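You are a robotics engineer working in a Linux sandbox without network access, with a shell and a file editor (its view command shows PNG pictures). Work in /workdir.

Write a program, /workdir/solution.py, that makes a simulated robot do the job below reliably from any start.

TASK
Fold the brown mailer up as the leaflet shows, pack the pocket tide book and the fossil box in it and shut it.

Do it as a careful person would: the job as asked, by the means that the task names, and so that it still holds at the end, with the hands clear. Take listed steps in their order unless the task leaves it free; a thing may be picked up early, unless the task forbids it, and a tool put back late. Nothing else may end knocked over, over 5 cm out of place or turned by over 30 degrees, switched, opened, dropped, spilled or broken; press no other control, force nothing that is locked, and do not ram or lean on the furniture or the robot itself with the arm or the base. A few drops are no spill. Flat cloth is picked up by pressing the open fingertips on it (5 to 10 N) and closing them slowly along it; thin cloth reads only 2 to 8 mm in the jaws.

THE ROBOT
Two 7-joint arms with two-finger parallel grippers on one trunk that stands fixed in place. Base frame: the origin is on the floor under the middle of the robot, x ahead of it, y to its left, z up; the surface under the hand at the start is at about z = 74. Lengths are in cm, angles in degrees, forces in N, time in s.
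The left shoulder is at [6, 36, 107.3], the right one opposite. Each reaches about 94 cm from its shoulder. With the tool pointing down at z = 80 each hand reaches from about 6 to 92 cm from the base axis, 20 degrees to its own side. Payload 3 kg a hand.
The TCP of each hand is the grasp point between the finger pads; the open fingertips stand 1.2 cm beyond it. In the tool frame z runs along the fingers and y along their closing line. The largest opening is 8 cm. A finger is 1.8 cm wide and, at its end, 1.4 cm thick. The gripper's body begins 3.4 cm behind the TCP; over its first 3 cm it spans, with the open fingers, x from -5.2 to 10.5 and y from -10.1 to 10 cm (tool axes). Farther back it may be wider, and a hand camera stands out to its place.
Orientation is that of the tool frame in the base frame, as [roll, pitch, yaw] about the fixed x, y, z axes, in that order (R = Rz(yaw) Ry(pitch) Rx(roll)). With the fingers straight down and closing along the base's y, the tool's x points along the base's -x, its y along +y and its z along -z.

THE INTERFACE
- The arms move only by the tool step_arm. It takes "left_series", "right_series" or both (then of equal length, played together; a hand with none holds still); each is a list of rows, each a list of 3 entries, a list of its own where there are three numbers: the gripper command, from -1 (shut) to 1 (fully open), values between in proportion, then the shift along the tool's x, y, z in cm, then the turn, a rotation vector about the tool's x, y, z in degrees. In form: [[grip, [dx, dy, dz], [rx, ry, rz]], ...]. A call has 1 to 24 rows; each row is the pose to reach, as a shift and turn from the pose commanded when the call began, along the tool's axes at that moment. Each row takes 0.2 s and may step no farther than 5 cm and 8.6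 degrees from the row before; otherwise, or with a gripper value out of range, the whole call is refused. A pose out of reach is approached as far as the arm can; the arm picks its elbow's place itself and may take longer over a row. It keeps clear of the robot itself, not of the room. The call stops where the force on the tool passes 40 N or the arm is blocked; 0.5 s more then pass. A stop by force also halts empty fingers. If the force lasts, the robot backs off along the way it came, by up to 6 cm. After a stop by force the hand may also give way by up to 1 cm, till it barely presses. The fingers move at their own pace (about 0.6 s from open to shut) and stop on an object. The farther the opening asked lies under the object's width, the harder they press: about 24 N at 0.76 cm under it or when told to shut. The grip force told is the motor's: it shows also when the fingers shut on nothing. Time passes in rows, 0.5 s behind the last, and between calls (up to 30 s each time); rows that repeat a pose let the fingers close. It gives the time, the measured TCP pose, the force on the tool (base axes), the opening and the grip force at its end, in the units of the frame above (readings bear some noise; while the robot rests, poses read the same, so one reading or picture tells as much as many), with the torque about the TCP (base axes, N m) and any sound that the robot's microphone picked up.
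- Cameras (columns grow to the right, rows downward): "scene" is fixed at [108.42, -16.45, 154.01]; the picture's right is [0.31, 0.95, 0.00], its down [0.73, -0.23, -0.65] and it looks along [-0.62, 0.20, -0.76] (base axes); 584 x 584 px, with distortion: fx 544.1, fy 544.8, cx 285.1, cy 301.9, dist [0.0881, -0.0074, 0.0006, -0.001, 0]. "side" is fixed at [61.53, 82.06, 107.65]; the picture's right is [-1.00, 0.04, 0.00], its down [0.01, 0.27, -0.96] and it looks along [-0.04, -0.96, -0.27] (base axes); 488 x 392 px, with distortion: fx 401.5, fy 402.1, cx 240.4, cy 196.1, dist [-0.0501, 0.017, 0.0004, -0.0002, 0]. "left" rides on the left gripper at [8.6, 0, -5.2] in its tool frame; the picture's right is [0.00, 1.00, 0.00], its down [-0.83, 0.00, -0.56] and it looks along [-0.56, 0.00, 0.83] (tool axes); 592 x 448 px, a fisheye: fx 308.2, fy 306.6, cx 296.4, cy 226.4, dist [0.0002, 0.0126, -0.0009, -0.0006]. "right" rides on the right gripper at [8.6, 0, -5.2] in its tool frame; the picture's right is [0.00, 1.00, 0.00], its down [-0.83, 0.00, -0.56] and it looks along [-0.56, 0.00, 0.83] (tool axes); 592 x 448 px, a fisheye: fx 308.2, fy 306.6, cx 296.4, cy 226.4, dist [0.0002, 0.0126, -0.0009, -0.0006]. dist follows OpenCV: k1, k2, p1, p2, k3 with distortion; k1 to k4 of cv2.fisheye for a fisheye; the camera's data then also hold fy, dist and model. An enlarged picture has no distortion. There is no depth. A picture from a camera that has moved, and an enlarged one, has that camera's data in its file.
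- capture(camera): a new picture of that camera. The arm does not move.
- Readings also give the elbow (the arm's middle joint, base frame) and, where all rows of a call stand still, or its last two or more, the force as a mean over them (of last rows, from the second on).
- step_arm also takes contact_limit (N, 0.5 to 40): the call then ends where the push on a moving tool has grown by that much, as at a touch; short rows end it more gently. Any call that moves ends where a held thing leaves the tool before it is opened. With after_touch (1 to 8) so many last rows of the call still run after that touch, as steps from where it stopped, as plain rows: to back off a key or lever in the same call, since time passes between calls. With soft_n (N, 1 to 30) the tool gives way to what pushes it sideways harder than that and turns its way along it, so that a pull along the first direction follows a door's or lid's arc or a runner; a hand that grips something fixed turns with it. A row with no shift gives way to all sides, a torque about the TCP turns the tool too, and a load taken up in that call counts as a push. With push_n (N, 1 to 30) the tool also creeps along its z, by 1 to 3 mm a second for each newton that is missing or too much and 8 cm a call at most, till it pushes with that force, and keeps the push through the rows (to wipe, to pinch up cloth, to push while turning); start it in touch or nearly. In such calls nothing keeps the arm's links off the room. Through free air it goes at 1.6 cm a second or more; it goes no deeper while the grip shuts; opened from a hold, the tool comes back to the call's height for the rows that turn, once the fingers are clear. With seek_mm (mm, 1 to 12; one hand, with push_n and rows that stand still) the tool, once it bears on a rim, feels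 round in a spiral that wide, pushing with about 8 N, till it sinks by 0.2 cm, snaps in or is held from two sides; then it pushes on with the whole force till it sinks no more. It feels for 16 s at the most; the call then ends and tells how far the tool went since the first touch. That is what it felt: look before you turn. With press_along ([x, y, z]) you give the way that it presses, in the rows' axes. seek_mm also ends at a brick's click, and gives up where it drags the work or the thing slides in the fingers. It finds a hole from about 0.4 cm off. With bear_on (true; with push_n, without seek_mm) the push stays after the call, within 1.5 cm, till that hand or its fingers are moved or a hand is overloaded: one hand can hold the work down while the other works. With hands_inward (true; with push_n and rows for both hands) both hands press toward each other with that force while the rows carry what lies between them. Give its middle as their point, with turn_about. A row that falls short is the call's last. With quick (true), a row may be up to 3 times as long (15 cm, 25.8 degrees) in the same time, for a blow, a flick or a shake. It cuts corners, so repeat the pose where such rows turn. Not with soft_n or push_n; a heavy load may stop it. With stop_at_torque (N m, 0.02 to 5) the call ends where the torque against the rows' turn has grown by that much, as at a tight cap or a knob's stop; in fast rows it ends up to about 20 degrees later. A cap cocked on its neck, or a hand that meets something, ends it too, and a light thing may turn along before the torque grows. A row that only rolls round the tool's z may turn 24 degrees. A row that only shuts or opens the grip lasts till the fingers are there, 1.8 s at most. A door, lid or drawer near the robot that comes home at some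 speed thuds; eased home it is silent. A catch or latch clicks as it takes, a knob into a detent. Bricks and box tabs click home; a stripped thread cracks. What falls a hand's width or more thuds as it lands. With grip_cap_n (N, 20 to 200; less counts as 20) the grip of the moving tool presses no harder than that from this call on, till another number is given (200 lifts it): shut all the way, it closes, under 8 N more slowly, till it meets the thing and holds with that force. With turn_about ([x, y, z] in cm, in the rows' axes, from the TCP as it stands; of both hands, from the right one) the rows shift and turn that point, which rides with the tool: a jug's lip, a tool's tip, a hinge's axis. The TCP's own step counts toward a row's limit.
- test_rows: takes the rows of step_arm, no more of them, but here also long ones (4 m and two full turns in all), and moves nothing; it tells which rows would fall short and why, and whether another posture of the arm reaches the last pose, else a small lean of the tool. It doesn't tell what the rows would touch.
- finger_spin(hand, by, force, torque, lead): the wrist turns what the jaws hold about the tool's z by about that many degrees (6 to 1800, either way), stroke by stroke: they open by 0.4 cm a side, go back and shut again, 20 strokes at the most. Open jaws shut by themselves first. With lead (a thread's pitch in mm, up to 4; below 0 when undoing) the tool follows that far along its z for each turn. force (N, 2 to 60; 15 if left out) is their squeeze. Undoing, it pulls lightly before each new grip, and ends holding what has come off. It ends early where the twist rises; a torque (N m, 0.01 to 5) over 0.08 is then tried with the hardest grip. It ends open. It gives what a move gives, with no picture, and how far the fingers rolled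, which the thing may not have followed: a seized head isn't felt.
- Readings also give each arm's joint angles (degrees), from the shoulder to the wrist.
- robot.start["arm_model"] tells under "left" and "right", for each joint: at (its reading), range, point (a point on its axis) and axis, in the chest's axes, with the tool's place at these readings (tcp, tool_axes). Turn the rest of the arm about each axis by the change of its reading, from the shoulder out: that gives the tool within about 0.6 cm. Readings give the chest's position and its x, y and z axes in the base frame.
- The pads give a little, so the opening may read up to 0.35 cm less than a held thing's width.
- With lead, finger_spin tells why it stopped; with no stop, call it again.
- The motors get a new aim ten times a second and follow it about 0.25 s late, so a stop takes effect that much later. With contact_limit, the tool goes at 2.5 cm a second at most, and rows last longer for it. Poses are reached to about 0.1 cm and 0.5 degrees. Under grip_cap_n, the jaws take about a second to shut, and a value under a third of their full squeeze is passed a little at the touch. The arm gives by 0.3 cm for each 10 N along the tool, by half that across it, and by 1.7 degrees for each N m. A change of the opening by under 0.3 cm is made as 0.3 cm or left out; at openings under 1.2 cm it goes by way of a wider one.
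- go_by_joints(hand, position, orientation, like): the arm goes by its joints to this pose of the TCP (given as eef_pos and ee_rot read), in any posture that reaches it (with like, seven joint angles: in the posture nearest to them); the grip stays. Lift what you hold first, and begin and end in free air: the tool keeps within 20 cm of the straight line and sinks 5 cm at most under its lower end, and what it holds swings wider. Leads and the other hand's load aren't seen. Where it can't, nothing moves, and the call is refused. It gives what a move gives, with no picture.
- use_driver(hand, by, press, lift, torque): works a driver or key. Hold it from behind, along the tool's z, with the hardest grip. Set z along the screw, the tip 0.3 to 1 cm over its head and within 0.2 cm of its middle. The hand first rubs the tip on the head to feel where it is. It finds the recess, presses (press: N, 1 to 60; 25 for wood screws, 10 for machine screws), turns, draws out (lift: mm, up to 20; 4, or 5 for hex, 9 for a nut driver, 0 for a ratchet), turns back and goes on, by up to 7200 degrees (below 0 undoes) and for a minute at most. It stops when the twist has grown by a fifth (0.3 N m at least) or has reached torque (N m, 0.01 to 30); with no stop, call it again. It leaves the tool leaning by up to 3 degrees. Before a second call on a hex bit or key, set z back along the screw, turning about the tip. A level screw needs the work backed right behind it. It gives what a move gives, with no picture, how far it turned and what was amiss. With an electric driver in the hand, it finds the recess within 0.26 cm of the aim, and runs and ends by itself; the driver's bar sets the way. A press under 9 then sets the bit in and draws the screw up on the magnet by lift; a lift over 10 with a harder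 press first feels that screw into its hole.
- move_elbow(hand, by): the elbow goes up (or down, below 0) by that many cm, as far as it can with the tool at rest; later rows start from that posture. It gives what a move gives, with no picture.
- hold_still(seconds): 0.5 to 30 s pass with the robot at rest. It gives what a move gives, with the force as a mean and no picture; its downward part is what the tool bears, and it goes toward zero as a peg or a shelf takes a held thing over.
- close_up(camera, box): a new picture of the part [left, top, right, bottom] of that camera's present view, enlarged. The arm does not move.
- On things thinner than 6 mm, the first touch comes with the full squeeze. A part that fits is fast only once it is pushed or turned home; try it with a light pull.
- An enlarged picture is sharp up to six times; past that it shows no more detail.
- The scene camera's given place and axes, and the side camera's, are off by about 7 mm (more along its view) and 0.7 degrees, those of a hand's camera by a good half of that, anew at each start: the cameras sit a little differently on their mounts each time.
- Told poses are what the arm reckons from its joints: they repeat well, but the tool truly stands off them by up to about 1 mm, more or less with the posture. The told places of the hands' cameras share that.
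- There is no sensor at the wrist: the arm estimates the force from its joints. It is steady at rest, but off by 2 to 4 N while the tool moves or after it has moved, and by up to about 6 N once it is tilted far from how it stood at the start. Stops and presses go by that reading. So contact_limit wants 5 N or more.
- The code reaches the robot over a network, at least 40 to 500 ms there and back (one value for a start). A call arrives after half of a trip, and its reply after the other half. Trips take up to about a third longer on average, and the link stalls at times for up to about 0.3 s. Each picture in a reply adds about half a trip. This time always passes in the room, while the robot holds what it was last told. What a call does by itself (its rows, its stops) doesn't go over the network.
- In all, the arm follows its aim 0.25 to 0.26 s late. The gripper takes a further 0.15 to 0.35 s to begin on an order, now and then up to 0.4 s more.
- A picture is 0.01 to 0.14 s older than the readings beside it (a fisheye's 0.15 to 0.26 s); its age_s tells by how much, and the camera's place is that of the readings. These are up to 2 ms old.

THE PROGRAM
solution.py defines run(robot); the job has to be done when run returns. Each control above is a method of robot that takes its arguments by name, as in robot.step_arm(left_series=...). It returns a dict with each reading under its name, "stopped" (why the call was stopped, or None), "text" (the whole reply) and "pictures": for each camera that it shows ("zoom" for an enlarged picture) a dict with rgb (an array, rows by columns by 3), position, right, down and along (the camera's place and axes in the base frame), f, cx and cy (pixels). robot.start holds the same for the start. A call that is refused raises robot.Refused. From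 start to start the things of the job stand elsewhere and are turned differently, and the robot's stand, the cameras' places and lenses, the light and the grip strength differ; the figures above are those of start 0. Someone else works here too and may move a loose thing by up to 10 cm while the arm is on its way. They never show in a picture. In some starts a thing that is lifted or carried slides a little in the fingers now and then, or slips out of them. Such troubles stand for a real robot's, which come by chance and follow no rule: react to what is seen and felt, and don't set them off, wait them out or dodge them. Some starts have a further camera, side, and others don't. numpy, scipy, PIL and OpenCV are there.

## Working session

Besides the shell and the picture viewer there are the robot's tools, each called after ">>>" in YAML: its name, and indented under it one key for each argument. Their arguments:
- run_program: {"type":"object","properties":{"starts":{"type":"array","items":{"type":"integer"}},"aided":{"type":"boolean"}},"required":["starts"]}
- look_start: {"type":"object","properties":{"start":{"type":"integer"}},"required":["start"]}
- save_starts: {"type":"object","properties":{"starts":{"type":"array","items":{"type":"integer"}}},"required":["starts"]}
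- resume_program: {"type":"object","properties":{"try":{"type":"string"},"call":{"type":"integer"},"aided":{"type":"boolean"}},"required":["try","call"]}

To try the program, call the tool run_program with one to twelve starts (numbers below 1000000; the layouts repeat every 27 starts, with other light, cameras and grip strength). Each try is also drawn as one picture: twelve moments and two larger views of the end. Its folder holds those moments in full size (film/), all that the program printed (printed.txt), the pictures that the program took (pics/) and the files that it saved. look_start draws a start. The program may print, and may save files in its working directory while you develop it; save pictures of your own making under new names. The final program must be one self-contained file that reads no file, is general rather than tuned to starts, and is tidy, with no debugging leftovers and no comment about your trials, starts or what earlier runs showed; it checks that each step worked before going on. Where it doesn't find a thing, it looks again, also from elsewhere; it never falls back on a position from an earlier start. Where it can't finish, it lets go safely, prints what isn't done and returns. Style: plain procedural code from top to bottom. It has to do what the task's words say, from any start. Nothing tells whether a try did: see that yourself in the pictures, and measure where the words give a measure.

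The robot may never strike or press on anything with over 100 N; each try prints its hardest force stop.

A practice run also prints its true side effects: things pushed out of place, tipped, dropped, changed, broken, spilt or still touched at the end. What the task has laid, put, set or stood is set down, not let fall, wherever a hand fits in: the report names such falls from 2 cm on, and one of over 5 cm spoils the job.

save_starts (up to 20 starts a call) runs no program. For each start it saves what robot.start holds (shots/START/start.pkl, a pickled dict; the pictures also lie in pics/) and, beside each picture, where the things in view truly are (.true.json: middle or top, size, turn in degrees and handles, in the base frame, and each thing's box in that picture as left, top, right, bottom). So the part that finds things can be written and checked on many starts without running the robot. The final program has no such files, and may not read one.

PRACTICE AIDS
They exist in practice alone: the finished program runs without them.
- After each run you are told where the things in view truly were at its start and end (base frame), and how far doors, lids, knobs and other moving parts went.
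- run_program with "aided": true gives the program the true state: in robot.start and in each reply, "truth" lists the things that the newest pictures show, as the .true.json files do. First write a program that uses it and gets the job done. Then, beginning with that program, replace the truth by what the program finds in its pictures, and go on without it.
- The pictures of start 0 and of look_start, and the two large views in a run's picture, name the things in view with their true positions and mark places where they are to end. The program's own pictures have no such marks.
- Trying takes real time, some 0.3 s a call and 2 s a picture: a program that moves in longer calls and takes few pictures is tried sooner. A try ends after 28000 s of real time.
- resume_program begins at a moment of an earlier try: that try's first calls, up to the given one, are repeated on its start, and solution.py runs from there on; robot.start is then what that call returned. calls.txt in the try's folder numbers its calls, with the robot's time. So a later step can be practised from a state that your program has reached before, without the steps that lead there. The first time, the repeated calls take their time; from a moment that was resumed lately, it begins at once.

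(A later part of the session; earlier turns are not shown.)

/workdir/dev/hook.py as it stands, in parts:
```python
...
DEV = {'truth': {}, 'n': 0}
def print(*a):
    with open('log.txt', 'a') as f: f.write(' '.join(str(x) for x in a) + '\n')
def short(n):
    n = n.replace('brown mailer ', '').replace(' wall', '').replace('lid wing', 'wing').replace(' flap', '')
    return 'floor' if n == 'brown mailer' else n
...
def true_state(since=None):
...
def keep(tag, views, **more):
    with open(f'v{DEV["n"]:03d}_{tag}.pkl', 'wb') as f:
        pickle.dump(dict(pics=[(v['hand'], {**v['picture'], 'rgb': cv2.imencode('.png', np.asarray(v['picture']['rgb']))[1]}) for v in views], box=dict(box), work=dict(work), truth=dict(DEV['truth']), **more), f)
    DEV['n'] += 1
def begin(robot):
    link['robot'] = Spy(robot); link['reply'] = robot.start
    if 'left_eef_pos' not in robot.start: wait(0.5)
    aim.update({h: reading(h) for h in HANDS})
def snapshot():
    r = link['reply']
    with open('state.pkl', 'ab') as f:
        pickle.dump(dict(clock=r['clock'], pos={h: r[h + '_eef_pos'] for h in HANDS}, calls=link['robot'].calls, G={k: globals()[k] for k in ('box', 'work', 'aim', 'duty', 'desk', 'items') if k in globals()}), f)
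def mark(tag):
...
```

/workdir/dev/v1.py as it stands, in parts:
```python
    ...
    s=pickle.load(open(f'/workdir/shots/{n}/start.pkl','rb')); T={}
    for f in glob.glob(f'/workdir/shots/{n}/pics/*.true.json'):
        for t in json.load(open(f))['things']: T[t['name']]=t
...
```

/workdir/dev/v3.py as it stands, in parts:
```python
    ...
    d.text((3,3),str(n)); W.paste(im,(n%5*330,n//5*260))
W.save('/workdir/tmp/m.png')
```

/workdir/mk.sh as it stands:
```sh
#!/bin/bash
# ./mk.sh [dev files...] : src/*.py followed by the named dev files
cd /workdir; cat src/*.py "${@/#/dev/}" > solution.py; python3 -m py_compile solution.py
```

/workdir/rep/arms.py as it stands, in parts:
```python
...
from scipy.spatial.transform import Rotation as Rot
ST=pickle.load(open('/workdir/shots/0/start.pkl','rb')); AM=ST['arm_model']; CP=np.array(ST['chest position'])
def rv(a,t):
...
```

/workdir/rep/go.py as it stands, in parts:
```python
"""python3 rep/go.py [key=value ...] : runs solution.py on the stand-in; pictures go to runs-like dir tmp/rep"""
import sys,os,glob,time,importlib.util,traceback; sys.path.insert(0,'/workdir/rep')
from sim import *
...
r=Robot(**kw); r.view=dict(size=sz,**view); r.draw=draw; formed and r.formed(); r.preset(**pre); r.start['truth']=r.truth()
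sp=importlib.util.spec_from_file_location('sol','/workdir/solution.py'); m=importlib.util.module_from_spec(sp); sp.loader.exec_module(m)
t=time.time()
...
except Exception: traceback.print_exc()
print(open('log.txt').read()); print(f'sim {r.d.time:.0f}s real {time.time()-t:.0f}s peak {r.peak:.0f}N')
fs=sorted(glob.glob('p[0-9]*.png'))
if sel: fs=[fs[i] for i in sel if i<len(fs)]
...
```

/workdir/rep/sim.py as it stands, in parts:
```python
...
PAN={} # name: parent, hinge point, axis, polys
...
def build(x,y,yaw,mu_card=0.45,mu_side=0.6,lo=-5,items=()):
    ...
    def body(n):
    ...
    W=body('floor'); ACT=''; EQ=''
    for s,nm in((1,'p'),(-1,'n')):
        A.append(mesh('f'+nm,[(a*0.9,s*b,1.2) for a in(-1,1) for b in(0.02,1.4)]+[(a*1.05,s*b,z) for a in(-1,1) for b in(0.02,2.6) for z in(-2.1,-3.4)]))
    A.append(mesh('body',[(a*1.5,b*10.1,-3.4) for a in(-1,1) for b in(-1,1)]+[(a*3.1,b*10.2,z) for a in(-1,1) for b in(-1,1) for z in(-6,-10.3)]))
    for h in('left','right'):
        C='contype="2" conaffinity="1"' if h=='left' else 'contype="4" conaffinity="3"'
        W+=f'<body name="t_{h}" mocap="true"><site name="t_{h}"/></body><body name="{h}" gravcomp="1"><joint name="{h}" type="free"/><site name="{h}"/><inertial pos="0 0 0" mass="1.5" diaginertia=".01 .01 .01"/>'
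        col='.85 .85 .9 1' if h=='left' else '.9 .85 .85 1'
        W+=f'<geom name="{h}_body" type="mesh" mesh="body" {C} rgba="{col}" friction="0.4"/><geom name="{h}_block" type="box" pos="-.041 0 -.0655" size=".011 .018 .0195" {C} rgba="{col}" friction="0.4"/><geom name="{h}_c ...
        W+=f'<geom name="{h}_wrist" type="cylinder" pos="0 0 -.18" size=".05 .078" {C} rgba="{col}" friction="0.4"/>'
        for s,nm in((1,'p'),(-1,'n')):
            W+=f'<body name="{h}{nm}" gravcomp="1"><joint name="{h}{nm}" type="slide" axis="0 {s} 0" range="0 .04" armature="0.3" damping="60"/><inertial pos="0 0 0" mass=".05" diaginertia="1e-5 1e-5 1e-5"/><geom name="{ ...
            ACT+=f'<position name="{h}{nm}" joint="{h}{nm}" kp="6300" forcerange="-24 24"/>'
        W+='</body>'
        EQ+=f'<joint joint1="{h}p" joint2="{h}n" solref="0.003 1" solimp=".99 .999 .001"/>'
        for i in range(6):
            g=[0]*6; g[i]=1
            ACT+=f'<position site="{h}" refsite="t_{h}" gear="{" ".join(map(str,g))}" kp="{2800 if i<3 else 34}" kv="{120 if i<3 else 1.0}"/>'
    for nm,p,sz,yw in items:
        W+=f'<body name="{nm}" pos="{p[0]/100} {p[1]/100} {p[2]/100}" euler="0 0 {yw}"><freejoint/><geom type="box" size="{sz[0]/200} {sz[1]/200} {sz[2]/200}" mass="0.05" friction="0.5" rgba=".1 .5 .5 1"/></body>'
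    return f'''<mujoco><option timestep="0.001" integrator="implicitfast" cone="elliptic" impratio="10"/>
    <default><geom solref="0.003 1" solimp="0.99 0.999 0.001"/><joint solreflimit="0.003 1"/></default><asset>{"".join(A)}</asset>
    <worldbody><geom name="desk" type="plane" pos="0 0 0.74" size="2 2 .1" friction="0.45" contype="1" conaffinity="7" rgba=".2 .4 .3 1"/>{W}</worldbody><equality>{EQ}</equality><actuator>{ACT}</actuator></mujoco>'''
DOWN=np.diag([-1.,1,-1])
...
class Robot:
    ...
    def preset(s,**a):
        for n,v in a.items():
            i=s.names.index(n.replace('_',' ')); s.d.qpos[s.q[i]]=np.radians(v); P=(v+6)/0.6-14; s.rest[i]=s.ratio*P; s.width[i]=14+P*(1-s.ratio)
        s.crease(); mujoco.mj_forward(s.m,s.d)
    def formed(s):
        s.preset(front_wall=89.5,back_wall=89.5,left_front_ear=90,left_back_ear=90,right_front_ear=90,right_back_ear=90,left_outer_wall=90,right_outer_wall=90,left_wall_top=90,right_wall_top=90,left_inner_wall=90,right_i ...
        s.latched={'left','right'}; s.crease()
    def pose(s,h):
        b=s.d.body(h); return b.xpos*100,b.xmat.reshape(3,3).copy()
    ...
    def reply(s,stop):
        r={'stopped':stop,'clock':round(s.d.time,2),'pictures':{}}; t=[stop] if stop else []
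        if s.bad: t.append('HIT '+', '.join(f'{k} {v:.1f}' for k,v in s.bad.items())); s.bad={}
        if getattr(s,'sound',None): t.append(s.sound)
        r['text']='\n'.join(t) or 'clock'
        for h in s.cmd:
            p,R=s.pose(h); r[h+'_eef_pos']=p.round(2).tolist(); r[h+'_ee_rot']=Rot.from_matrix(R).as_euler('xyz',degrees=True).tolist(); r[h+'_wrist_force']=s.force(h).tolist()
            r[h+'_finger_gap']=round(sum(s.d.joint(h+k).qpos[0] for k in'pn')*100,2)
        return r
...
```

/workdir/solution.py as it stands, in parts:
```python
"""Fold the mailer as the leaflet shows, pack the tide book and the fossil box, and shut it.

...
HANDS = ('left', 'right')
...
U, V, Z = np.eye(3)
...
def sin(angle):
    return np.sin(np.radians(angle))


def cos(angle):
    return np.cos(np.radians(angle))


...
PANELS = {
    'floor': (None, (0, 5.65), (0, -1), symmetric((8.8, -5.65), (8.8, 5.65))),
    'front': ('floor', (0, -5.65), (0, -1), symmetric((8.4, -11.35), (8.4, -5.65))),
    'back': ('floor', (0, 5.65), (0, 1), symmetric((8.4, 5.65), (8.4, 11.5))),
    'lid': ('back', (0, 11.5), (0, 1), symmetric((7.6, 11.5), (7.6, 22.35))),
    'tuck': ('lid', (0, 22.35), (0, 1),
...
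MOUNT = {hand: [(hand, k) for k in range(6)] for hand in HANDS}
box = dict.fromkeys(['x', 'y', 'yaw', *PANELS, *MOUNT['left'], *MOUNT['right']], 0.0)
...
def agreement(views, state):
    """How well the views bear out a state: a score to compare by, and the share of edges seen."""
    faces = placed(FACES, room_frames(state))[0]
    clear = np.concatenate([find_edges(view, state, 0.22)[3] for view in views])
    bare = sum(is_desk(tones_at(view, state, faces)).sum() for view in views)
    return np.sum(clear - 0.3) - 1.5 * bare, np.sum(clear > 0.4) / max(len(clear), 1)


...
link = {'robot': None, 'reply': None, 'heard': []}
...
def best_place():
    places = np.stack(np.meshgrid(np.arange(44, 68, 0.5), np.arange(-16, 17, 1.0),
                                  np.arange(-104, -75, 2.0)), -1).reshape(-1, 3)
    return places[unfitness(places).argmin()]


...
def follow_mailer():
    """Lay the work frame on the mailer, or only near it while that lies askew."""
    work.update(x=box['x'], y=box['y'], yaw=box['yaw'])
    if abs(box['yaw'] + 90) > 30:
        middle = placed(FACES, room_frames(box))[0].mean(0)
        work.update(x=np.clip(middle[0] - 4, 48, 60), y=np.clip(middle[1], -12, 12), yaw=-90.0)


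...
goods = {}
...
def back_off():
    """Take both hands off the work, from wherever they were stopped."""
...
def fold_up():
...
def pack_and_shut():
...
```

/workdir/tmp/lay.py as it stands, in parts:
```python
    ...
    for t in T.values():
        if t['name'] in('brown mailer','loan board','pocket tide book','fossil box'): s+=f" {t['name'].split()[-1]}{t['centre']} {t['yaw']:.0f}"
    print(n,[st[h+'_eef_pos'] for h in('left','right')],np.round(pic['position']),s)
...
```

```bash
cd /workdir; cat > rep/full.py <<'E'
"""python3 rep/full.py start=N [k=v..] : whole program on the stand-in with rendered hand cameras"""
import sys,os,glob,time,importlib.util,traceback,json,pickle; sys.path.insert(0,'/workdir/rep')
import sim,cv2
from sim import *
kw={k:eval(v) for k,v in (a.split('=',1) for a in sys.argv[1:])}
n=kw.pop('start',0); fn=kw.pop('fn','run'); formed=kw.pop('formed',0); pre=kw.pop('pre',{}); out=kw.pop('out','rep')
T=[]
for f in glob.glob(f'/workdir/shots/{n}/pics/*.true.json'): T+=json.load(open(f))['things']
get=lambda nm:[t for t in T if t['name']==nm][0]
M=get('brown mailer'); EDGE=kw.pop('edge',[40.3,41,41,46,39.6,46.2,40.7,47,38,41.3,40.9,43.5,38.4,36][n]); LEAF=kw.pop('leaf',EDGE+43.5)
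ITEMS=[(nm,get(nm)['centre'],get(nm)['size'],get(nm)['yaw']) for nm in('pocket tide book','fossil box')]
ITEMS=[(a,(b[0],b[1],75.66),c,d) for a,b,c,d in ITEMS]
build0=sim.build
def build(x,y,yaw,**k):
    s=build0(x,y,yaw,items=ITEMS,**k); e=''
    for i,(a,b,c,d) in enumerate(ITEMS): e+=f'<geom name="board{i}" type="box" pos="{b[0]/100} {b[1]/100} .744" euler="0 0 {d+30}" size=".055 .06 .004" conaffinity="7" rgba=".5 .5 .52 1"/>'
    e+=f'<geom name="leaflet" type="box" pos="{LEAF/100+.075} .05 {.74+.13}" euler="0 30 0" size=".002 .19 .15" conaffinity="7" rgba=".8 .78 .72 1"/>'
    return s.replace('</worldbody>',e+'</worldbody>')
sim.build=build
P0=pickle.load(open('/workdir/shots/0/start.pkl','rb'))['pictures']['left']
gx,gy=np.meshgrid((np.arange(0,592,2)+.5-P0['cx'])/P0['f'],(np.arange(0,448,2)+.5-P0['cy'])/P0['fy']); r=np.hypot(gx,gy); t=r.copy(); k=P0['dist']
for _ in range(8): t=r/(1+k[0]*t**2+k[1]*t**4+k[2]*t**6+k[3]*t**8)
RAY=np.stack([np.sin(t)*gx/r,np.sin(t)*gy/r,np.cos(t)],-1).reshape(-1,3)
AX=np.array([[0,1,0],[-.829,0,-.559],[-.559,0,.829]]); rng=np.random.default_rng(n); ERR={h:(rng.normal(0,.3,3),Rot.from_rotvec(rng.normal(0,.25,3),degrees=True).as_matrix()) for h in('left','right')}
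class Full(Robot):
    def reply(s,stop):
        r=Robot.reply(s,stop)
        if getattr(s,'sound',None): r['heard']='click, click'; s.sound=None
        return r
    def truth(s):
        o=Robot.truth(s)
        for nm,*_ in ITEMS:
            b=s.d.body(nm); R=b.xmat.reshape(3,3); o.append(dict(name=nm,centre=(b.xpos*100).round(2).tolist(),yaw=round(np.degrees(np.arctan2(R[1,0],R[0,0])),1),tilt=0))
        return o
    def capture(s,camera):
        m,d=s.m,s.d; r=s.reply(None); r['truth']=s.truth()
        if camera not in s.cmd: return r
        p,R=s.pose(camera); A=AX@R.T; eye=p+R@[8.6,0,-5.2]; E=eye+ERR[camera][0]; V=np.ascontiguousarray(RAY@ERR[camera][1]@A); N=len(V)
        if not hasattr(s,'planes'):
            from scipy.spatial import ConvexHull
            s.planes={}
            for g in range(1,m.ngeom):
                z=m.geom_size[g]
                if m.geom_type[g]==7: k=m.geom_dataid[g]; v=m.mesh_vert[m.mesh_vertadr[k]:][:m.mesh_vertnum[k]].astype(float)
                else: v=np.array([[i,j,k] for i in(-1,1) for j in(-1,1) for k in(-1,1)])*(z if m.geom_type[g]==6 else [z[0]*.85,z[0]*.85,z[1]])
                s.planes[g]=np.unique(ConvexHull(v*100).equations.round(4),axis=0)
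        D=np.where(V[:,2]<-1e-3,(74-E[2])/np.minimum(V[:,2],-1e-3),1e4); X=E+D[:,None]*V
        im=np.zeros((N,3))+[60,85,68]; im[X[:,0]<EDGE]=[160,100,55]; im[X[:,0]<EDGE-3.5]=[62,42,28]; im[(X[:,0]>EDGE+70)|(np.abs(X[:,1])>70)]=[150,150,145]; L=np.array([-.3,.35,.89]); V32=V.astype(np.float32)
        for g,H in s.planes.items():
            nm=m.geom(g).name or m.body(m.geom_bodyid[g]).name
            if nm in(camera+'_cam',camera+'_arm_cam'): continue
            c=d.geom_xpos[g]*100-E; dist=np.linalg.norm(c); rb=m.geom_rbound[g]*100
            I=np.nonzero(V32@(c/dist).astype(np.float32)>np.sqrt(1-(rb/dist)**2))[0] if dist>rb else np.arange(N)
            Nn=H[:,:3]@d.geom_xmat[g].reshape(3,3).T; den=V[I]@Nn.T; tt=(Nn@c-H[:,3])/(den+1e-12)
            a=np.where(den<0,tt,-1e9); t0=a.max(1); t1=np.where(den>0,tt,1e9).min(1); ok=(t0<t1)&(t0>0)&(t0<D[I]); J=I[ok]
            col=np.array([50,130,130] if 'book' in nm else [165,70,68] if 'fossil' in nm else [190,160,118] if nm in PAN else m.geom_rgba[g,:3]*230,float)
            D[J]=t0[ok]; im[J]=col*(.72+.28*(Nn@L))[a[ok].argmax(1)][:,None]
        im=cv2.resize(im.reshape(224,296,3).astype(np.float32),(592,448))+rng.normal(0,2,(448,592,3))
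        r['pictures']={camera:{**P0,'rgb':im.clip(0,255).astype(np.uint8),'position':eye.tolist(),'right':A[0].tolist(),'down':A[1].tolist(),'along':A[2].tolist()}}; return r
os.makedirs('/workdir/tmp/'+out,exist_ok=True); os.chdir('/workdir/tmp/'+out)
for f in glob.glob('*'): os.remove(f)
r=Full(**{**dict(x=M['centre'][0],y=M['centre'][1],yaw=M['yaw'],lo=-60),**kw}); formed and r.formed(); r.preset(**pre); r.start['truth']=r.truth()
sp=importlib.util.spec_from_file_location('sol','/workdir/solution.py'); m=importlib.util.module_from_spec(sp); sp.loader.exec_module(m)
t=time.time()
try: getattr(m,fn)(r)
except Exception: open('log.txt','a').write(traceback.format_exc())
open('log.txt','a').write(f'sim {r.d.time:.0f}s real {time.time()-t:.0f}s peak {r.peak:.0f}N\n')
E
cat > dev/main.py <<'E'
FIX = True
def abbr(k): return {'floor':'fl','front':'f','back':'b'}.get(k) or ''.join({'left':'L','right':'R','front':'f','back':'b','outer':'o','inner':'i','ear':'E','wing':'W','top':'t'}.get(w, w) for w in k.split())
_photograph, _look, _achieve, _take_stock, _take_aim, _run = photograph, look, achieve, take_stock, take_aim, run
def photograph(*hands):
    DEV['views'] = _photograph(*hands); DEV['t'] = link['reply']['clock']; DEV.setdefault('all', []).extend(DEV['views']); return DEV['views']
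def compare(tag, loose=()):
    T = true_state(DEV['t']); E = {k: (box[k] - T[k] + 180) % 360 - 180 for k in T if k in box}
    names = [n for g in loose for n in (g if isinstance(g, tuple) else (g,))]
    s = f"  [{DEV['n']-1} t{DEV['t']:.0f} {tag}] " + (f"({T['x']:.1f},{T['y']:.1f},{T['yaw']:.0f}) e({E['x']:.2f},{E['y']:.2f},{E['yaw']:.1f}) " if 'x' in T else '')
    s += ' '.join(f"{abbr(k)}={T[k]:.0f}({E[k]:+.0f})" for k in PANELS if k in E and (k in names or abs(E[k]) > 3.5))
    bad = [k for k in E if abs(E[k]) > (0.7 if k in 'xy' else 7)]
    print(s + f" q{agreement(DEV['views'], box)[1]:.2f}" + (' BAD' if bad else ''))
    if FIX and bad: box.update({k: T[k] for k in bad}); follow_mailer()
def look(*loose):
    before = dict(box)
    try: return _look(*loose)
    finally: keep('look', DEV['views'], before=before, loose=loose, since=DEV['t']); compare(''.join(v['hand'][0] for v in DEV['views']), loose)
def take_stock():
    _take_stock(); keep('cal', DEV['all']); compare('cal'); print('  mount', np.round([box[k] for h in HANDS for k in MOUNT[h]], 2), 'goal', best_place(), {k: np.round(v[:2]) for k, v in goods.items()})
def take_aim(name):
    n = len(DEV.setdefault('all', [])); _take_aim(name); keep('goods', DEV['all'][n:], name=name); t = DEV['truth'].get('pocket tide book' if name == 'tide book' else name)
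    if t: print('  aim', name, np.round(goods[name], 1), 'err', np.round(np.subtract(goods[name][:2], t['centre'][:2]), 2), round((goods[name][2] - t['yaw'] + 90) % 180 - 90, 1))
def achieve(what, done, loose, act, *args, tries=3):
    def logged(*a):
        snapshot(); print(f'> {what} c{link["robot"].calls} t={link["reply"]["clock"]:.0f}'); act(*a)
    if what == DEV.get('stop'): snapshot(); print(f'STOP before {what} c{link["robot"].calls}'); raise SystemExit
    if DEV.get('from') not in (None, what): return
    DEV['from'] = None
    _achieve(what, done, loose, logged, *args, tries=tries)
def whole(robot, stop=None):
    begin(robot); DEV['stop'] = stop
    try: take_stock(); fold_up(); pack_and_shut(); print('DONE', link['reply']['clock'])
    except Setback as e: print('NOT DONE', e); back_off()
    except SystemExit: pass
def run(robot): whole(robot)
E
sed -i "s/'desk', 'items')/'desk', 'goods')/" dev/hook.py
./mk.sh hook.py main.py; (timeout 560 python3 rep/full.py start=1 out="'a'" & timeout 560 python3 rep/full.py start=5 out="'b'"; wait); cut -c1-200 tmp/a/log.txt; echo; cut -c1-200 tmp/b/log.txt
```

```text
  [0 t12 cal] (63.6,-12.7,-26) e(0.16,-0.16,0.2)  q0.98
  mount [-0.05 -0.1  -0.17 -0.15 -0.    0.43 -0.04 -0.05 -0.19  0.19 -0.09  0.34] goal [ 54.5  -2.  -94. ] {}
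> lay the blank square c18 t=14
  [1 t36 lr] (55.0,-7.5,-59) e(0.06,-0.13,0.4)  q0.99
> lay the blank square c30 t=36
  [2 t55 lr] (54.2,-2.5,-89) e(0.10,-0.16,0.3)  q0.99
> raise the front wall c42 t=55
  [3 t58 l] (54.2,-2.5,-89) e(0.03,-0.20,0.4)  q0.99
  !! c49 HIT arms -0.9, near right_body~floor 0.2
  !! c50 HIT arms -0.8, near right_body~floor 0.2
  !! c51 HIT arms 1.8
  [4 t76 l] (54.4,-2.5,-90) e(0.03,-0.15,0.4) fl=10(+0) b=10(+0) q0.82
raise the front wall: the front edge slipped off the finger
  [5 t81 lr] (54.3,-2.5,-90) e(0.04,-0.17,0.4) fl=0(+4) f=0(-16) b=10(+3) q0.96 BAD
> raise the front wall c58 t=81
  [6 t84 l] (54.3,-2.5,-90) e(0.04,-0.18,0.3) fl=0(+4) q0.94
  [7 t88 l] (54.4,-2.5,-90) e(0.05,-0.17,0.4) fl=11(-0) b=10(-0) q0.82
raise the front wall: the front edge slipped off the finger
  [8 t93 lr] (54.3,-2.5,-90) e(0.04,-0.18,0.4) fl=0(+4) f=0(-15) b=11(+3) q0.97 BAD
> raise the front wall c69 t=93
  [9 t96 l] (54.3,-2.5,-90) e(0.03,-0.18,0.3) fl=0(+4) q0.93
  [10 t100 l] (54.4,-2.5,-90) e(0.05,-0.19,0.4) fl=11(+0) b=11(-1) q0.82
raise the front wall: the front edge slipped off the finger
  [11 t105 lr] (54.3,-2.5,-90) e(0.04,-0.19,0.4) fl=0(+4) f=0(-16) b=11(+3) q0.97 BAD
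> raise the front wall c80 t=105
  [12 t108 l] (54.3,-2.5,-90) e(0.02,-0.17,0.3) fl=0(+4) q0.93
  [13 t112 l] (54.4,-2.5,-90) e(0.03,-0.15,0.4) fl=11(+1) b=11(+0) q0.82
  [14 t132 lr] (54.8,-2.4,-91) e(0.09,-0.16,0.4) fl=0(+0) f=49(+0) b=10(-0) q0.74
> raise the back wall c96 t=132
  [15 t135 l] (54.8,-2.4,-91) e(0.04,-0.18,0.4)  q0.72
  [16 t139 l] (54.8,-2.4,-91) e(0.05,-0.21,0.4) b=10(-1) q0.70
  !! c105 HIT near left_body~tuck flap 0.4
  !! c106 HIT near left_body~tuck flap 0.4
  [17 t158 lr] (54.8,-2.5,-91) e(0.05,-0.17,0.3) fl=0(-0) f=48(+1) b=44(-0) q0.59
> set the front wall upright c111 t=158
  [18 t160 l] (54.8,-2.5,-91) e(-0.04,-0.17,0.3)  q0.60
  [19 t165 l] (54.8,-2.5,-91) e(-0.04,-0.18,0.3)  q0.54
  [20 t186 l] (57.5,-2.8,-99) e(-0.38,0.11,0.7) f=72(+77) LfE=-2(-7) RfE=-2(-13) q0.65 BAD
> set the front wall upright c128 t=186
  [21 t206 l] (59.8,-3.5,-106) e(-0.35,0.19,0.6) f=72(+74) LfE=-2(+5) RfE=-2(-13) q0.63 BAD
> set the front wall upright c139 t=206
  [22 t225 l] (62.0,-4.5,-113) e(-0.30,0.22,0.4) f=72(+78) Lo=0(+4) LfE=-2(-24) RfE=-2(-13) q0.62 BAD
NOT DONE could not set the front wall upright
sim 229s real 81s peak 35N

  [0 t12 cal] (60.3,12.8,-74) e(0.25,0.39,-0.0)  q0.87
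  mount [-0.01 -0.05 -0.05  0.13  0.28 -0.   -0.04  0.16 -0.39  0.42  0.06 -0.33] goal [ 60.   0. -92.] {}
> lay the blank square c18 t=14
  [1 t34 lr] (59.8,1.2,-88) e(0.28,0.28,-0.0)  q0.99
> raise the front wall c30 t=34
  [2 t37 l] (59.8,1.2,-88) e(0.28,0.37,-0.1)  q0.99
  !! c37 HIT arms -2.1, near right_body~floor 0.3
  !! c38 HIT arms -2.0, near right_body~floor 0.3
  !! c39 HIT arms 1.3
  [3 t55 l] (60.1,1.3,-89) e(0.29,0.35,0.0) fl=10(+1) b=10(+0) q0.82
raise the front wall: the front edge slipped off the finger
  [4 t60 lr] (60.0,1.3,-89) e(0.25,0.29,-0.1) fl=0(+3) f=0(-13) b=10(+2) q0.98 BAD
> raise the front wall c46 t=60
  [5 t63 l] (60.0,1.3,-89) e(0.29,0.39,-0.2)  q0.95
  [6 t67 l] (60.0,1.3,-89) e(0.29,0.35,0.0) fl=11(+0) b=10(+0) q0.82
raise the front wall: the front edge slipped off the finger
  [7 t72 lr] (60.0,1.3,-89) e(0.25,0.29,-0.1) fl=0(+3) f=0(-13) b=11(+2) q0.99 BAD
> raise the front wall c57 t=72
  [8 t74 l] (60.0,1.3,-89) e(0.29,0.38,-0.2)  q0.95
  [9 t79 l] (60.1,1.3,-89) e(0.27,0.37,0.0) fl=11(+1) b=11(+0) q0.81
raise the front wall: the front edge slipped off the finger
  [10 t84 lr] (60.0,1.3,-89) e(0.25,0.30,-0.1) fl=0(+4) f=0(-13) b=11(+2) q0.99 BAD
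> raise the front wall c68 t=84
  [11 t86 l] (60.0,1.3,-89) e(0.29,0.40,-0.2)  q0.95
  [12 t91 l] (60.1,1.3,-89) e(0.27,0.36,0.0) fl=11(+1) b=11(+0) q0.80
  [13 t110 lr] (60.7,1.3,-90) e(0.26,0.29,-0.0) fl=0(+0) f=49(-0) b=10(-1) q0.75
> raise the back wall c84 t=110
  [14 t114 l] (60.7,1.3,-90) e(0.26,0.34,-0.1)  q0.73
  [15 t118 l] (60.7,1.3,-90) e(0.28,0.33,0.0) b=10(-1) q0.67
  [16 t137 lr] (60.7,1.2,-90) e(0.26,0.28,-0.1) fl=0(+0) f=49(+0) b=44(+0) q0.61
> set the front wall upright c99 t=137
  [17 t139 l] (60.7,1.2,-90) e(0.27,0.31,-0.1)  q0.60
  [18 t144 l] (60.7,1.2,-90) e(0.27,0.31,-0.1)  q0.57
  [19 t165 l] (63.5,0.9,-98) e(-0.04,0.55,0.1) f=72(+76) LfE=-2(-8) RfE=-2(-13) q0.65 BAD
> set the front wall upright c116 t=165
  [20 t185 l] (65.9,0.2,-106) e(-0.10,0.68,0.2) f=72(+76) LfE=-2(-4) RfE=-2(-13) q0.62 BAD
> set the front wall upright c127 t=185
  [21 t204 l] (68.0,-0.7,-112) e(-0.08,0.85,0.1) f=72(+78) Lo=0(+4) LfE=-2(-24) RfE=-2(-13) q0.60 BAD
NOT DONE could not set the front wall upright
sim 209s real 69s peak 38N
```

```bash
cd /workdir; wc -l src/*; cat src/10_model.py src/20_vision.py
```

```text
  145 src/10_model.py
  186 src/20_vision.py
  162 src/30_motion.py
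  175 src/40_survey.py
  338 src/50_fold.py
  192 src/60_pack.py
   75 src/70_run.py
 1273 total
"""Fold the mailer as the leaflet shows, pack the tide book and the fossil box, and shut it.

Lengths are in cm, angles in degrees, forces in N. Motions are laid out in the mailer's own
frame: the origin is on the desk under the middle of its floor, u runs to the right, v toward
the lid and z up. A pose is (position, rotation matrix, finger gap).
"""
import cv2
import numpy as np
from scipy import ndimage
from scipy.spatial.transform import Rotation

DESK = 74.0
HALF = 0.13  # half the thickness of the card
HANDS = ('left', 'right')
SIGN = {'left': -1, 'right': 1}
OTHER = {'left': 'right', 'right': 'left'}
U, V, Z = np.eye(3)


class Setback(Exception):
    """A step did not go as planned; it may be tried again after a new look."""


def sin(angle):
    return np.sin(np.radians(angle))


def cos(angle):
    return np.cos(np.radians(angle))


def turn(axis, angle):
    return Rotation.from_rotvec(np.asarray(axis, float) * angle, degrees=True).as_matrix()


def unit(vectors):
    return vectors / np.linalg.norm(vectors, axis=-1, keepdims=True).clip(1e-9)


# ------------------------------------------------------------------ the shape of the mailer

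def symmetric(*corners):
    return list(corners) + [(-u, v) for u, v in corners[::-1]]


# name: (parent, a point of the crease, direction away from the crease, outline when flat)
PANELS = {
    'floor': (None, (0, 5.65), (0, -1), symmetric((8.8, -5.65), (8.8, 5.65))),
    'front': ('floor', (0, -5.65), (0, -1), symmetric((8.4, -11.35), (8.4, -5.65))),
    'back': ('floor', (0, 5.65), (0, 1), symmetric((8.4, 5.65), (8.4, 11.5))),
    'lid': ('back', (0, 11.5), (0, 1), symmetric((7.6, 11.5), (7.6, 22.35))),
    'tuck': ('lid', (0, 22.35), (0, 1),
             symmetric((7.1, 22.35), (7.1, 25.35), (6.82, 26.4), (6.05, 27.17), (5, 27.45))),
}
EAR = [(8.4, 5.85), (13.5, 5.85), (13.5, 9.6), (11.1, 11), (8.4, 11)]
for _hand, _s in SIGN.items():
    for _name, _parent, _outline in (
            ('outer', 'floor', [(8.8, -5.72), (14.65, -5.72), (14.65, 5.72), (8.8, 5.72)]),
            ('top', _hand + ' outer', [(14.65, -5.3), (15.35, -5.3), (15.35, 5.3), (14.65, 5.3)]),
            ('inner', _hand + ' top', [(15.35, -5.3), (21.05, -5), (21.05, 5), (15.35, 5.3)]),
            ('front ear', 'front', [(u, -v) for u, v in EAR]),
            ('back ear', 'back', EAR),
            ('wing', 'lid', [(7.55, 11.7), (8.3, 11.75), (9.2, 12.2), (10.9, 13.7), (12.58, 16.2),
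                             (12.58, 19.8), (7.55, 21.55)])):
        PANELS[f'{_hand} {_name}'] = (_parent, (_s * _outline[0][0], 0), (_s, 0),
                                      [(_s * u, v) for u, v in _outline])


def panel_frames(state):
    """Rotations and offsets that take each panel from the flat blank to its folded place.

    The angle of 'floor' is the tilt of the whole mailer about its back crease.
    """
    frames = {None: (np.eye(3), np.zeros(3))}
    for name, (parent, point, out, _) in PANELS.items():
        R, t = frames[parent]
        crease = np.array([*point, HALF])
        fold = turn((out[1], -out[0], 0), state[name])
        frames[name] = R @ fold, t + R @ (crease - fold @ crease)
    return frames


def on_panel(name, state, point):
    R, t = panel_frames(state)[name]
    return t + R @ np.asarray(point, float)


def panel_sides(outline):
    """Start, end and outward normal of each side of a convex outline."""
    a = np.array([(u, v, HALF) for u, v in outline])
    b = np.roll(a, -1, axis=0)
    out = unit(np.cross(b - a, Z))
    return a, b, out * np.sign(out[0] @ (a[0] - a.mean(0)))


def sample_panels():
    """Points along the panels' edges and over their faces: rows of point, direction, panel."""
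    edges, faces = [], []
    for index, (_, _, _, outline) in enumerate(PANELS.values()):
        a, b, out = panel_sides(outline)
        for start, end, normal in zip(a, b, out):
            count = int(np.linalg.norm(end - start) / 0.95)
            edges += [(*start + (end - start) * (k + 0.5) / count, *normal, index)
                      for k in range(count)]
        us, vs = (np.linspace(low + 0.35, high - 0.35, int((high - low) / 1.6) + 1)
                  for low, high in zip(a.min(0)[:2], a.max(0)[:2]))
        faces += [(u, v, HALF, *Z, index) for u in us for v in vs
                  if (np.sum(((u, v, HALF) - a) * out, axis=1) < -0.3).all()]
    return np.array(edges), np.array(faces)


SIDES = [panel_sides(panel[3]) for panel in PANELS.values()]
EDGES, FACES = sample_panels()


def room_frames(state):
    """The panels' rotations and offsets in the robot's base frame, as two arrays."""
    frames = panel_frames(state)
    R, t = (np.array([frames[name][k] for name in PANELS]) for k in (0, 1))
    yaw = turn(Z, state['yaw'])
    return yaw @ R, t @ yaw.T + (state['x'], state['y'], DESK)


def placed(samples, frames):
    """Points, directions and face normals of samples in the base frame."""
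    R, t = (part[samples[:, 6].astype(int)] for part in frames)
    return (np.einsum('nij,nj->ni', R, samples[:, :3]) + t,
            np.einsum('nij,nj->ni', R, samples[:, 3:6]), R[:, :, 2])


def hit_distances(frames, eye, rays):
    """How far each ray from the eye goes till it meets each panel (inf where it misses)."""
    distances = []
    for R, t, (corners, _, out) in zip(*frames, SIDES):
        start, way = (eye - t) @ R, rays @ R
        far = (HALF - start[2]) / (way[:, 2] + 1e-12)
        inside = ((start + far[:, None] * way) @ out.T < np.sum(corners * out, axis=1)).all(1)
        distances.append(np.where(inside & (far > 0), far, np.inf))
    return np.array(distances)


# What is known of the mailer (its place and crease angles) and of how each hand camera sits
# on its mount (a shift and a turn in the camera's axes).
MOUNT = {hand: [(hand, k) for k in range(6)] for hand in HANDS}
box = dict.fromkeys(['x', 'y', 'yaw', *PANELS, *MOUNT['left'], *MOUNT['right']], 0.0)


# ------------------------------------------------------------------ seeing

def prepare(hand, picture):
    """A hand camera's picture as redness, yellowness and brightness, with the desk's tint fixed."""
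    logs = np.log(cv2.GaussianBlur(np.asarray(picture['rgb'], np.float32), (0, 0), 0.8) + 8)
    tones = np.dstack([logs[..., 0] - logs[..., 1], logs[..., 1] - logs[..., 2], logs[..., 1]])
    green = (tones[..., 0] < -0.1) & (tones[..., 1] > 0.08)
    if green.mean() > 0.05:
        tones[..., :2] -= np.median(tones[green][:, :2], axis=0) - (-0.22, 0.2)
    return {'hand': hand, 'tones': tones, 'picture': picture}


def is_card(tones):
    return (tones[..., 0] > 0.04) & (tones[..., 0] < 0.34) & (tones[..., 1] > 0.16)


def is_desk(tones):
    return (tones[..., 0] < -0.08) & (tones[..., 0] > -0.42) & (tones[..., 1] > 0.09)


def largest(mask):
    labels, count = ndimage.label(mask)
    return labels == 1 + np.argmax(np.bincount(labels.ravel(), minlength=2)[1:]) if count else mask


def camera(view, state):
    """The place of a view's camera and its right, down and forward axes as rows."""
    picture = view['picture']
    axes = np.array([picture[key] for key in ('right', 'down', 'along')], float)
    error = np.array([state[key] for key in MOUNT[view['hand']]])
    return picture['position'] + error[:3] @ axes, turn(error[3:], 1) @ axes


def tones_at(view, state, points):
    """What the view shows at points of the base frame; zero outside the picture."""
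    eye, axes = camera(view, state)
    picture = view['picture']
    x, y, z = axes @ (points.reshape(-1, 3) - eye).T
    radius = np.hypot(x, y) + 1e-9
    angle = np.arctan2(radius, z)
    scale = angle * np.polyval([*picture['dist'][::-1], 1], angle ** 2) / radius
    shape = (len(points), -1)
    columns = (picture['cx'] + picture['f'] * scale * x).reshape(shape).astype(np.float32)
    rows = (picture['cy'] + picture['fy'] * scale * y).reshape(shape).astype(np.float32)
    return cv2.remap(view['tones'], columns, rows, cv2.INTER_LINEAR).reshape(points.shape)


def visible_edges(view, state):
    """The edge samples that should show in a view: samples, points, ways across and along."""
    frames = room_frames(state)
    eye = camera(view, state)[0]
    points, out, normal = placed(EDGES, frames)
    along = np.cross(normal, out)
    rays = unit(points - eye)
    across = unit(np.cross(along, rays))
    facing = np.sum(across * out, axis=1)
    across *= np.sign(facing)[:, None]
    depth = np.linalg.norm(points - eye, axis=1)
    hidden = hit_distances(frames, eye, unit(points - 0.05 * across - eye)).min(0) < depth - 0.5
    beyond = hit_distances(frames, eye, unit(points + 0.3 * across - eye))
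    alike = np.abs(np.sum(frames[0][beyond.argmin(0), :, 2] * normal, axis=1)) > cos(25)
    blends = (beyond.min(0) < depth - 0.9) | (alike & (beyond.min(0) < depth + 0.9))
    keep = ~hidden & ~blends & (np.abs(facing) > 0.12)
    glare = 0.0025 * depth  # bright card looks a little wider than it is
    points = points + across * (glare + HALF * np.abs(np.sum(across * normal, axis=1)))[:, None]
    return EDGES[keep], points[keep], across[keep], along[keep]


def find_edges(view, state, reach):
    """For each visible edge sample: how far off the picture's edge lies, and how clear it is."""
    samples, points, across, along = visible_edges(view, state)
    if not len(samples):
        return samples, across, np.zeros(0), np.zeros(0)
    steps = 0.07 * np.arange(-int(reach / 0.07) - 3, int(reach / 0.07) + 4)
    lines = points[:, None] + steps[:, None] * across[:, None]
    tones = np.mean([tones_at(view, state, lines + shift * along[:, None])
                     for shift in (-0.3, -0.1, 0.1, 0.3)], axis=0)
    inner, outer = tones[:, 1:-5], tones[:, 5:-1]
    drop = inner - outer
    strength = 3 * drop[..., 0].clip(0) + 2 * np.abs(drop[..., 1]) + 1.5 * np.abs(drop[..., 2])
    strength *= is_card(tones[:, :-6]) & (outer[..., 2] > 2.6)
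    offsets = steps[3:-3]
    best = (strength * np.exp(-0.5 * (offsets / reach) ** 2)).argmax(1)
    return samples, across, offsets[best], (strength[np.arange(len(best)), best] / 0.5).clip(0, 1)


def refine(views, state, doubt, reaches=(1.0, 0.6, 0.4, 0.3)):
    """Fit the values named in doubt (name: how far off it may be) to the edges in the views."""
    names, sigma = list(doubt), np.array(list(doubt.values()), float)
    state, change = dict(state), np.zeros(len(doubt))
    for reach in reaches:
        trials = [state] + [{**state, name: state[name] + 0.05} for name in names]
        frames = [room_frames(trial) for trial in trials]
        slopes, offsets, weights = [], [], []
        for view in views:
            samples, across, offset, clear = find_edges(view, state, reach)
            cameras = [camera(view, trial) for trial in trials]
            seen = np.array([(placed(samples, frame)[0] - eye) @ axes.T
                             for frame, (eye, axes) in zip(frames, cameras)])
            slopes.append(np.sum((seen[1:] - seen[0]) * (across @ cameras[0][1].T), 2).T / 0.05)
            offsets.append(offset)
            weights.append(clear ** 2)
        J, offset, weight = (np.concatenate(part) for part in (slopes, offsets, weights))
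        step = np.zeros(len(names))
        for scale in (reach, reach / 2, reach / 3, reach / 3):
            w = weight / (1 + ((offset - J @ step) / scale) ** 2) ** 2 / 0.2 ** 2
            step = np.linalg.solve(J.T @ (J * w[:, None]) + np.diag(sigma ** -2),
                                   J.T @ (w * offset) - change / sigma ** 2)
        change += step
        state.update({name: state[name] + amount for name, amount in zip(names, step)})
    return state


def agreement(views, state):
    """How well the views bear out a state: a score to compare by, and the share of edges seen."""
    faces = placed(FACES, room_frames(state))[0]
    clear = np.concatenate([find_edges(view, state, 0.22)[3] for view in views])
    bare = sum(is_desk(tones_at(view, state, faces)).sum() for view in views)
    return np.sum(clear - 0.3) - 1.5 * bare, np.sum(clear > 0.4) / max(len(clear), 1)


def search(views, state, span, turns):
    """Try places within span of the state's, at these turns, for the most card under the faces."""
    shifts = np.arange(-span, span + 1, 1.5)
    shifts = np.array([(x, y, 0) for x in shifts for y in shifts])
    best, most = state, -np.inf
    for yaw in state['yaw'] + np.asarray(turns, float):
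        points = shifts[:, None] + placed(FACES[::2], room_frames({**state, 'yaw': yaw}))[0]
        tones = [tones_at(view, state, points) for view in views]
        score = sum(is_card(part).sum(1) - is_desk(part).sum(1) for part in tones)
        if score.max() > most:
            most, (x, y, _) = score.max(), shifts[score.argmax()]
            best = {**state, 'x': state['x'] + x, 'y': state['y'] + y, 'yaw': yaw}
    return refine(views, best, {'x': 3, 'y': 3, 'yaw': 8}, (2.0, 1.5, 1.0, 0.6))


def fit(views, state, loose):
    """Bring a state up to date. Each loose crease, or tuple of creases, may be at any angle."""
    groups = [group if isinstance(group, tuple) else (group,) for group in loose]
    doubt = {'x': 0.8, 'y': 0.8, 'yaw': 2.5, **dict.fromkeys(PANELS, 1.5), 'floor': 0.3}
    state = refine(views, state, doubt, (0.7, 0.4))
    for group in groups:
        angles = np.arange(0, 36, 1.5) if 'floor' in group else state[group[0]] + np.arange(-99, 100, 3)
        trials = [{**state, **dict.fromkeys(group, angle)} for angle in angles if -40 < angle < 150]
        state = max(trials, key=lambda trial: agreement(views, trial)[0]
                    - abs(trial[group[0]] - state[group[0]]) / 15)
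        doubt.update(dict.fromkeys(group, 5))
    return refine(views, state, doubt, (0.5, 0.4, 0.3))


# name: (the hand that packs it, length, width)
GOODS = {'tide book': ('left', 7.6, 5.2), 'fossil box': ('right', 6.6, 4.8)}
GOODS_HEIGHT, BOARD_HEIGHT = 1.7, 0.8


def has_colour(name, tones):
    if name == 'tide book':
        return (tones[..., 0] < -0.33) & (tones[..., 1] < 0.1) & (tones[..., 1] > -0.14)
    return (tones[..., 0] > 0.45) & (tones[..., 1] < 0.2) & (tones[..., 2] > 3.2)


def spot_goods(name, view, near, span, base):
    """Middle, yaw and base height of a thing in a view, within span of near; None if not seen."""
    _, length, width = GOODS[name]
    steps = np.arange(-span, span, 0.1)
    plane = np.stack(np.meshgrid(near[0] + steps, near[1] + steps, [DESK + base + GOODS_HEIGHT],
                                 indexing='ij'), -1)[:, :, 0]
    mask = ndimage.binary_opening(has_colour(name, tones_at(view, box, plane)), iterations=1)
    points = plane[largest(ndimage.binary_closing(mask, iterations=4))][:, :2]
    if len(points) < 300:
        return None
    corners = cv2.boxPoints(cv2.minAreaRect(points.astype(np.float32)))
    sides = sorted([corners[1] - corners[0], corners[2] - corners[1]], key=np.linalg.norm)[::-1]
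    if np.abs(np.linalg.norm(sides, axis=1) - (length, width)).max() > 2:
        return None
    axes, middle = unit(np.array(sides, float)), corners.mean(0).astype(float)
    for axis, size in zip(axes, (length, width)):
        away = axis * np.sign(axis @ (middle - camera(view, box)[0][:2]))
        middle += away * (np.percentile(points @ away, 99.7) - size / 2 - middle @ away)
    ring = [middle + (a * (length / 2 + 1), b * (width / 2 + 1)) @ axes
            for a in (-1, -0.5, 0, 0.5, 1) for b in (-1, -0.5, 0, 0.5, 1) if 1 in (abs(a), abs(b))]
    around = tones_at(view, box, np.array([(x, y, DESK) for x, y in ring]))
    low = np.mean(is_desk(around) | is_card(around)) > 0.75
    return (*middle, np.degrees(np.arctan2(axes[0, 1], axes[0, 0])), 0.0 if low else BOARD_HEIGHT)
```

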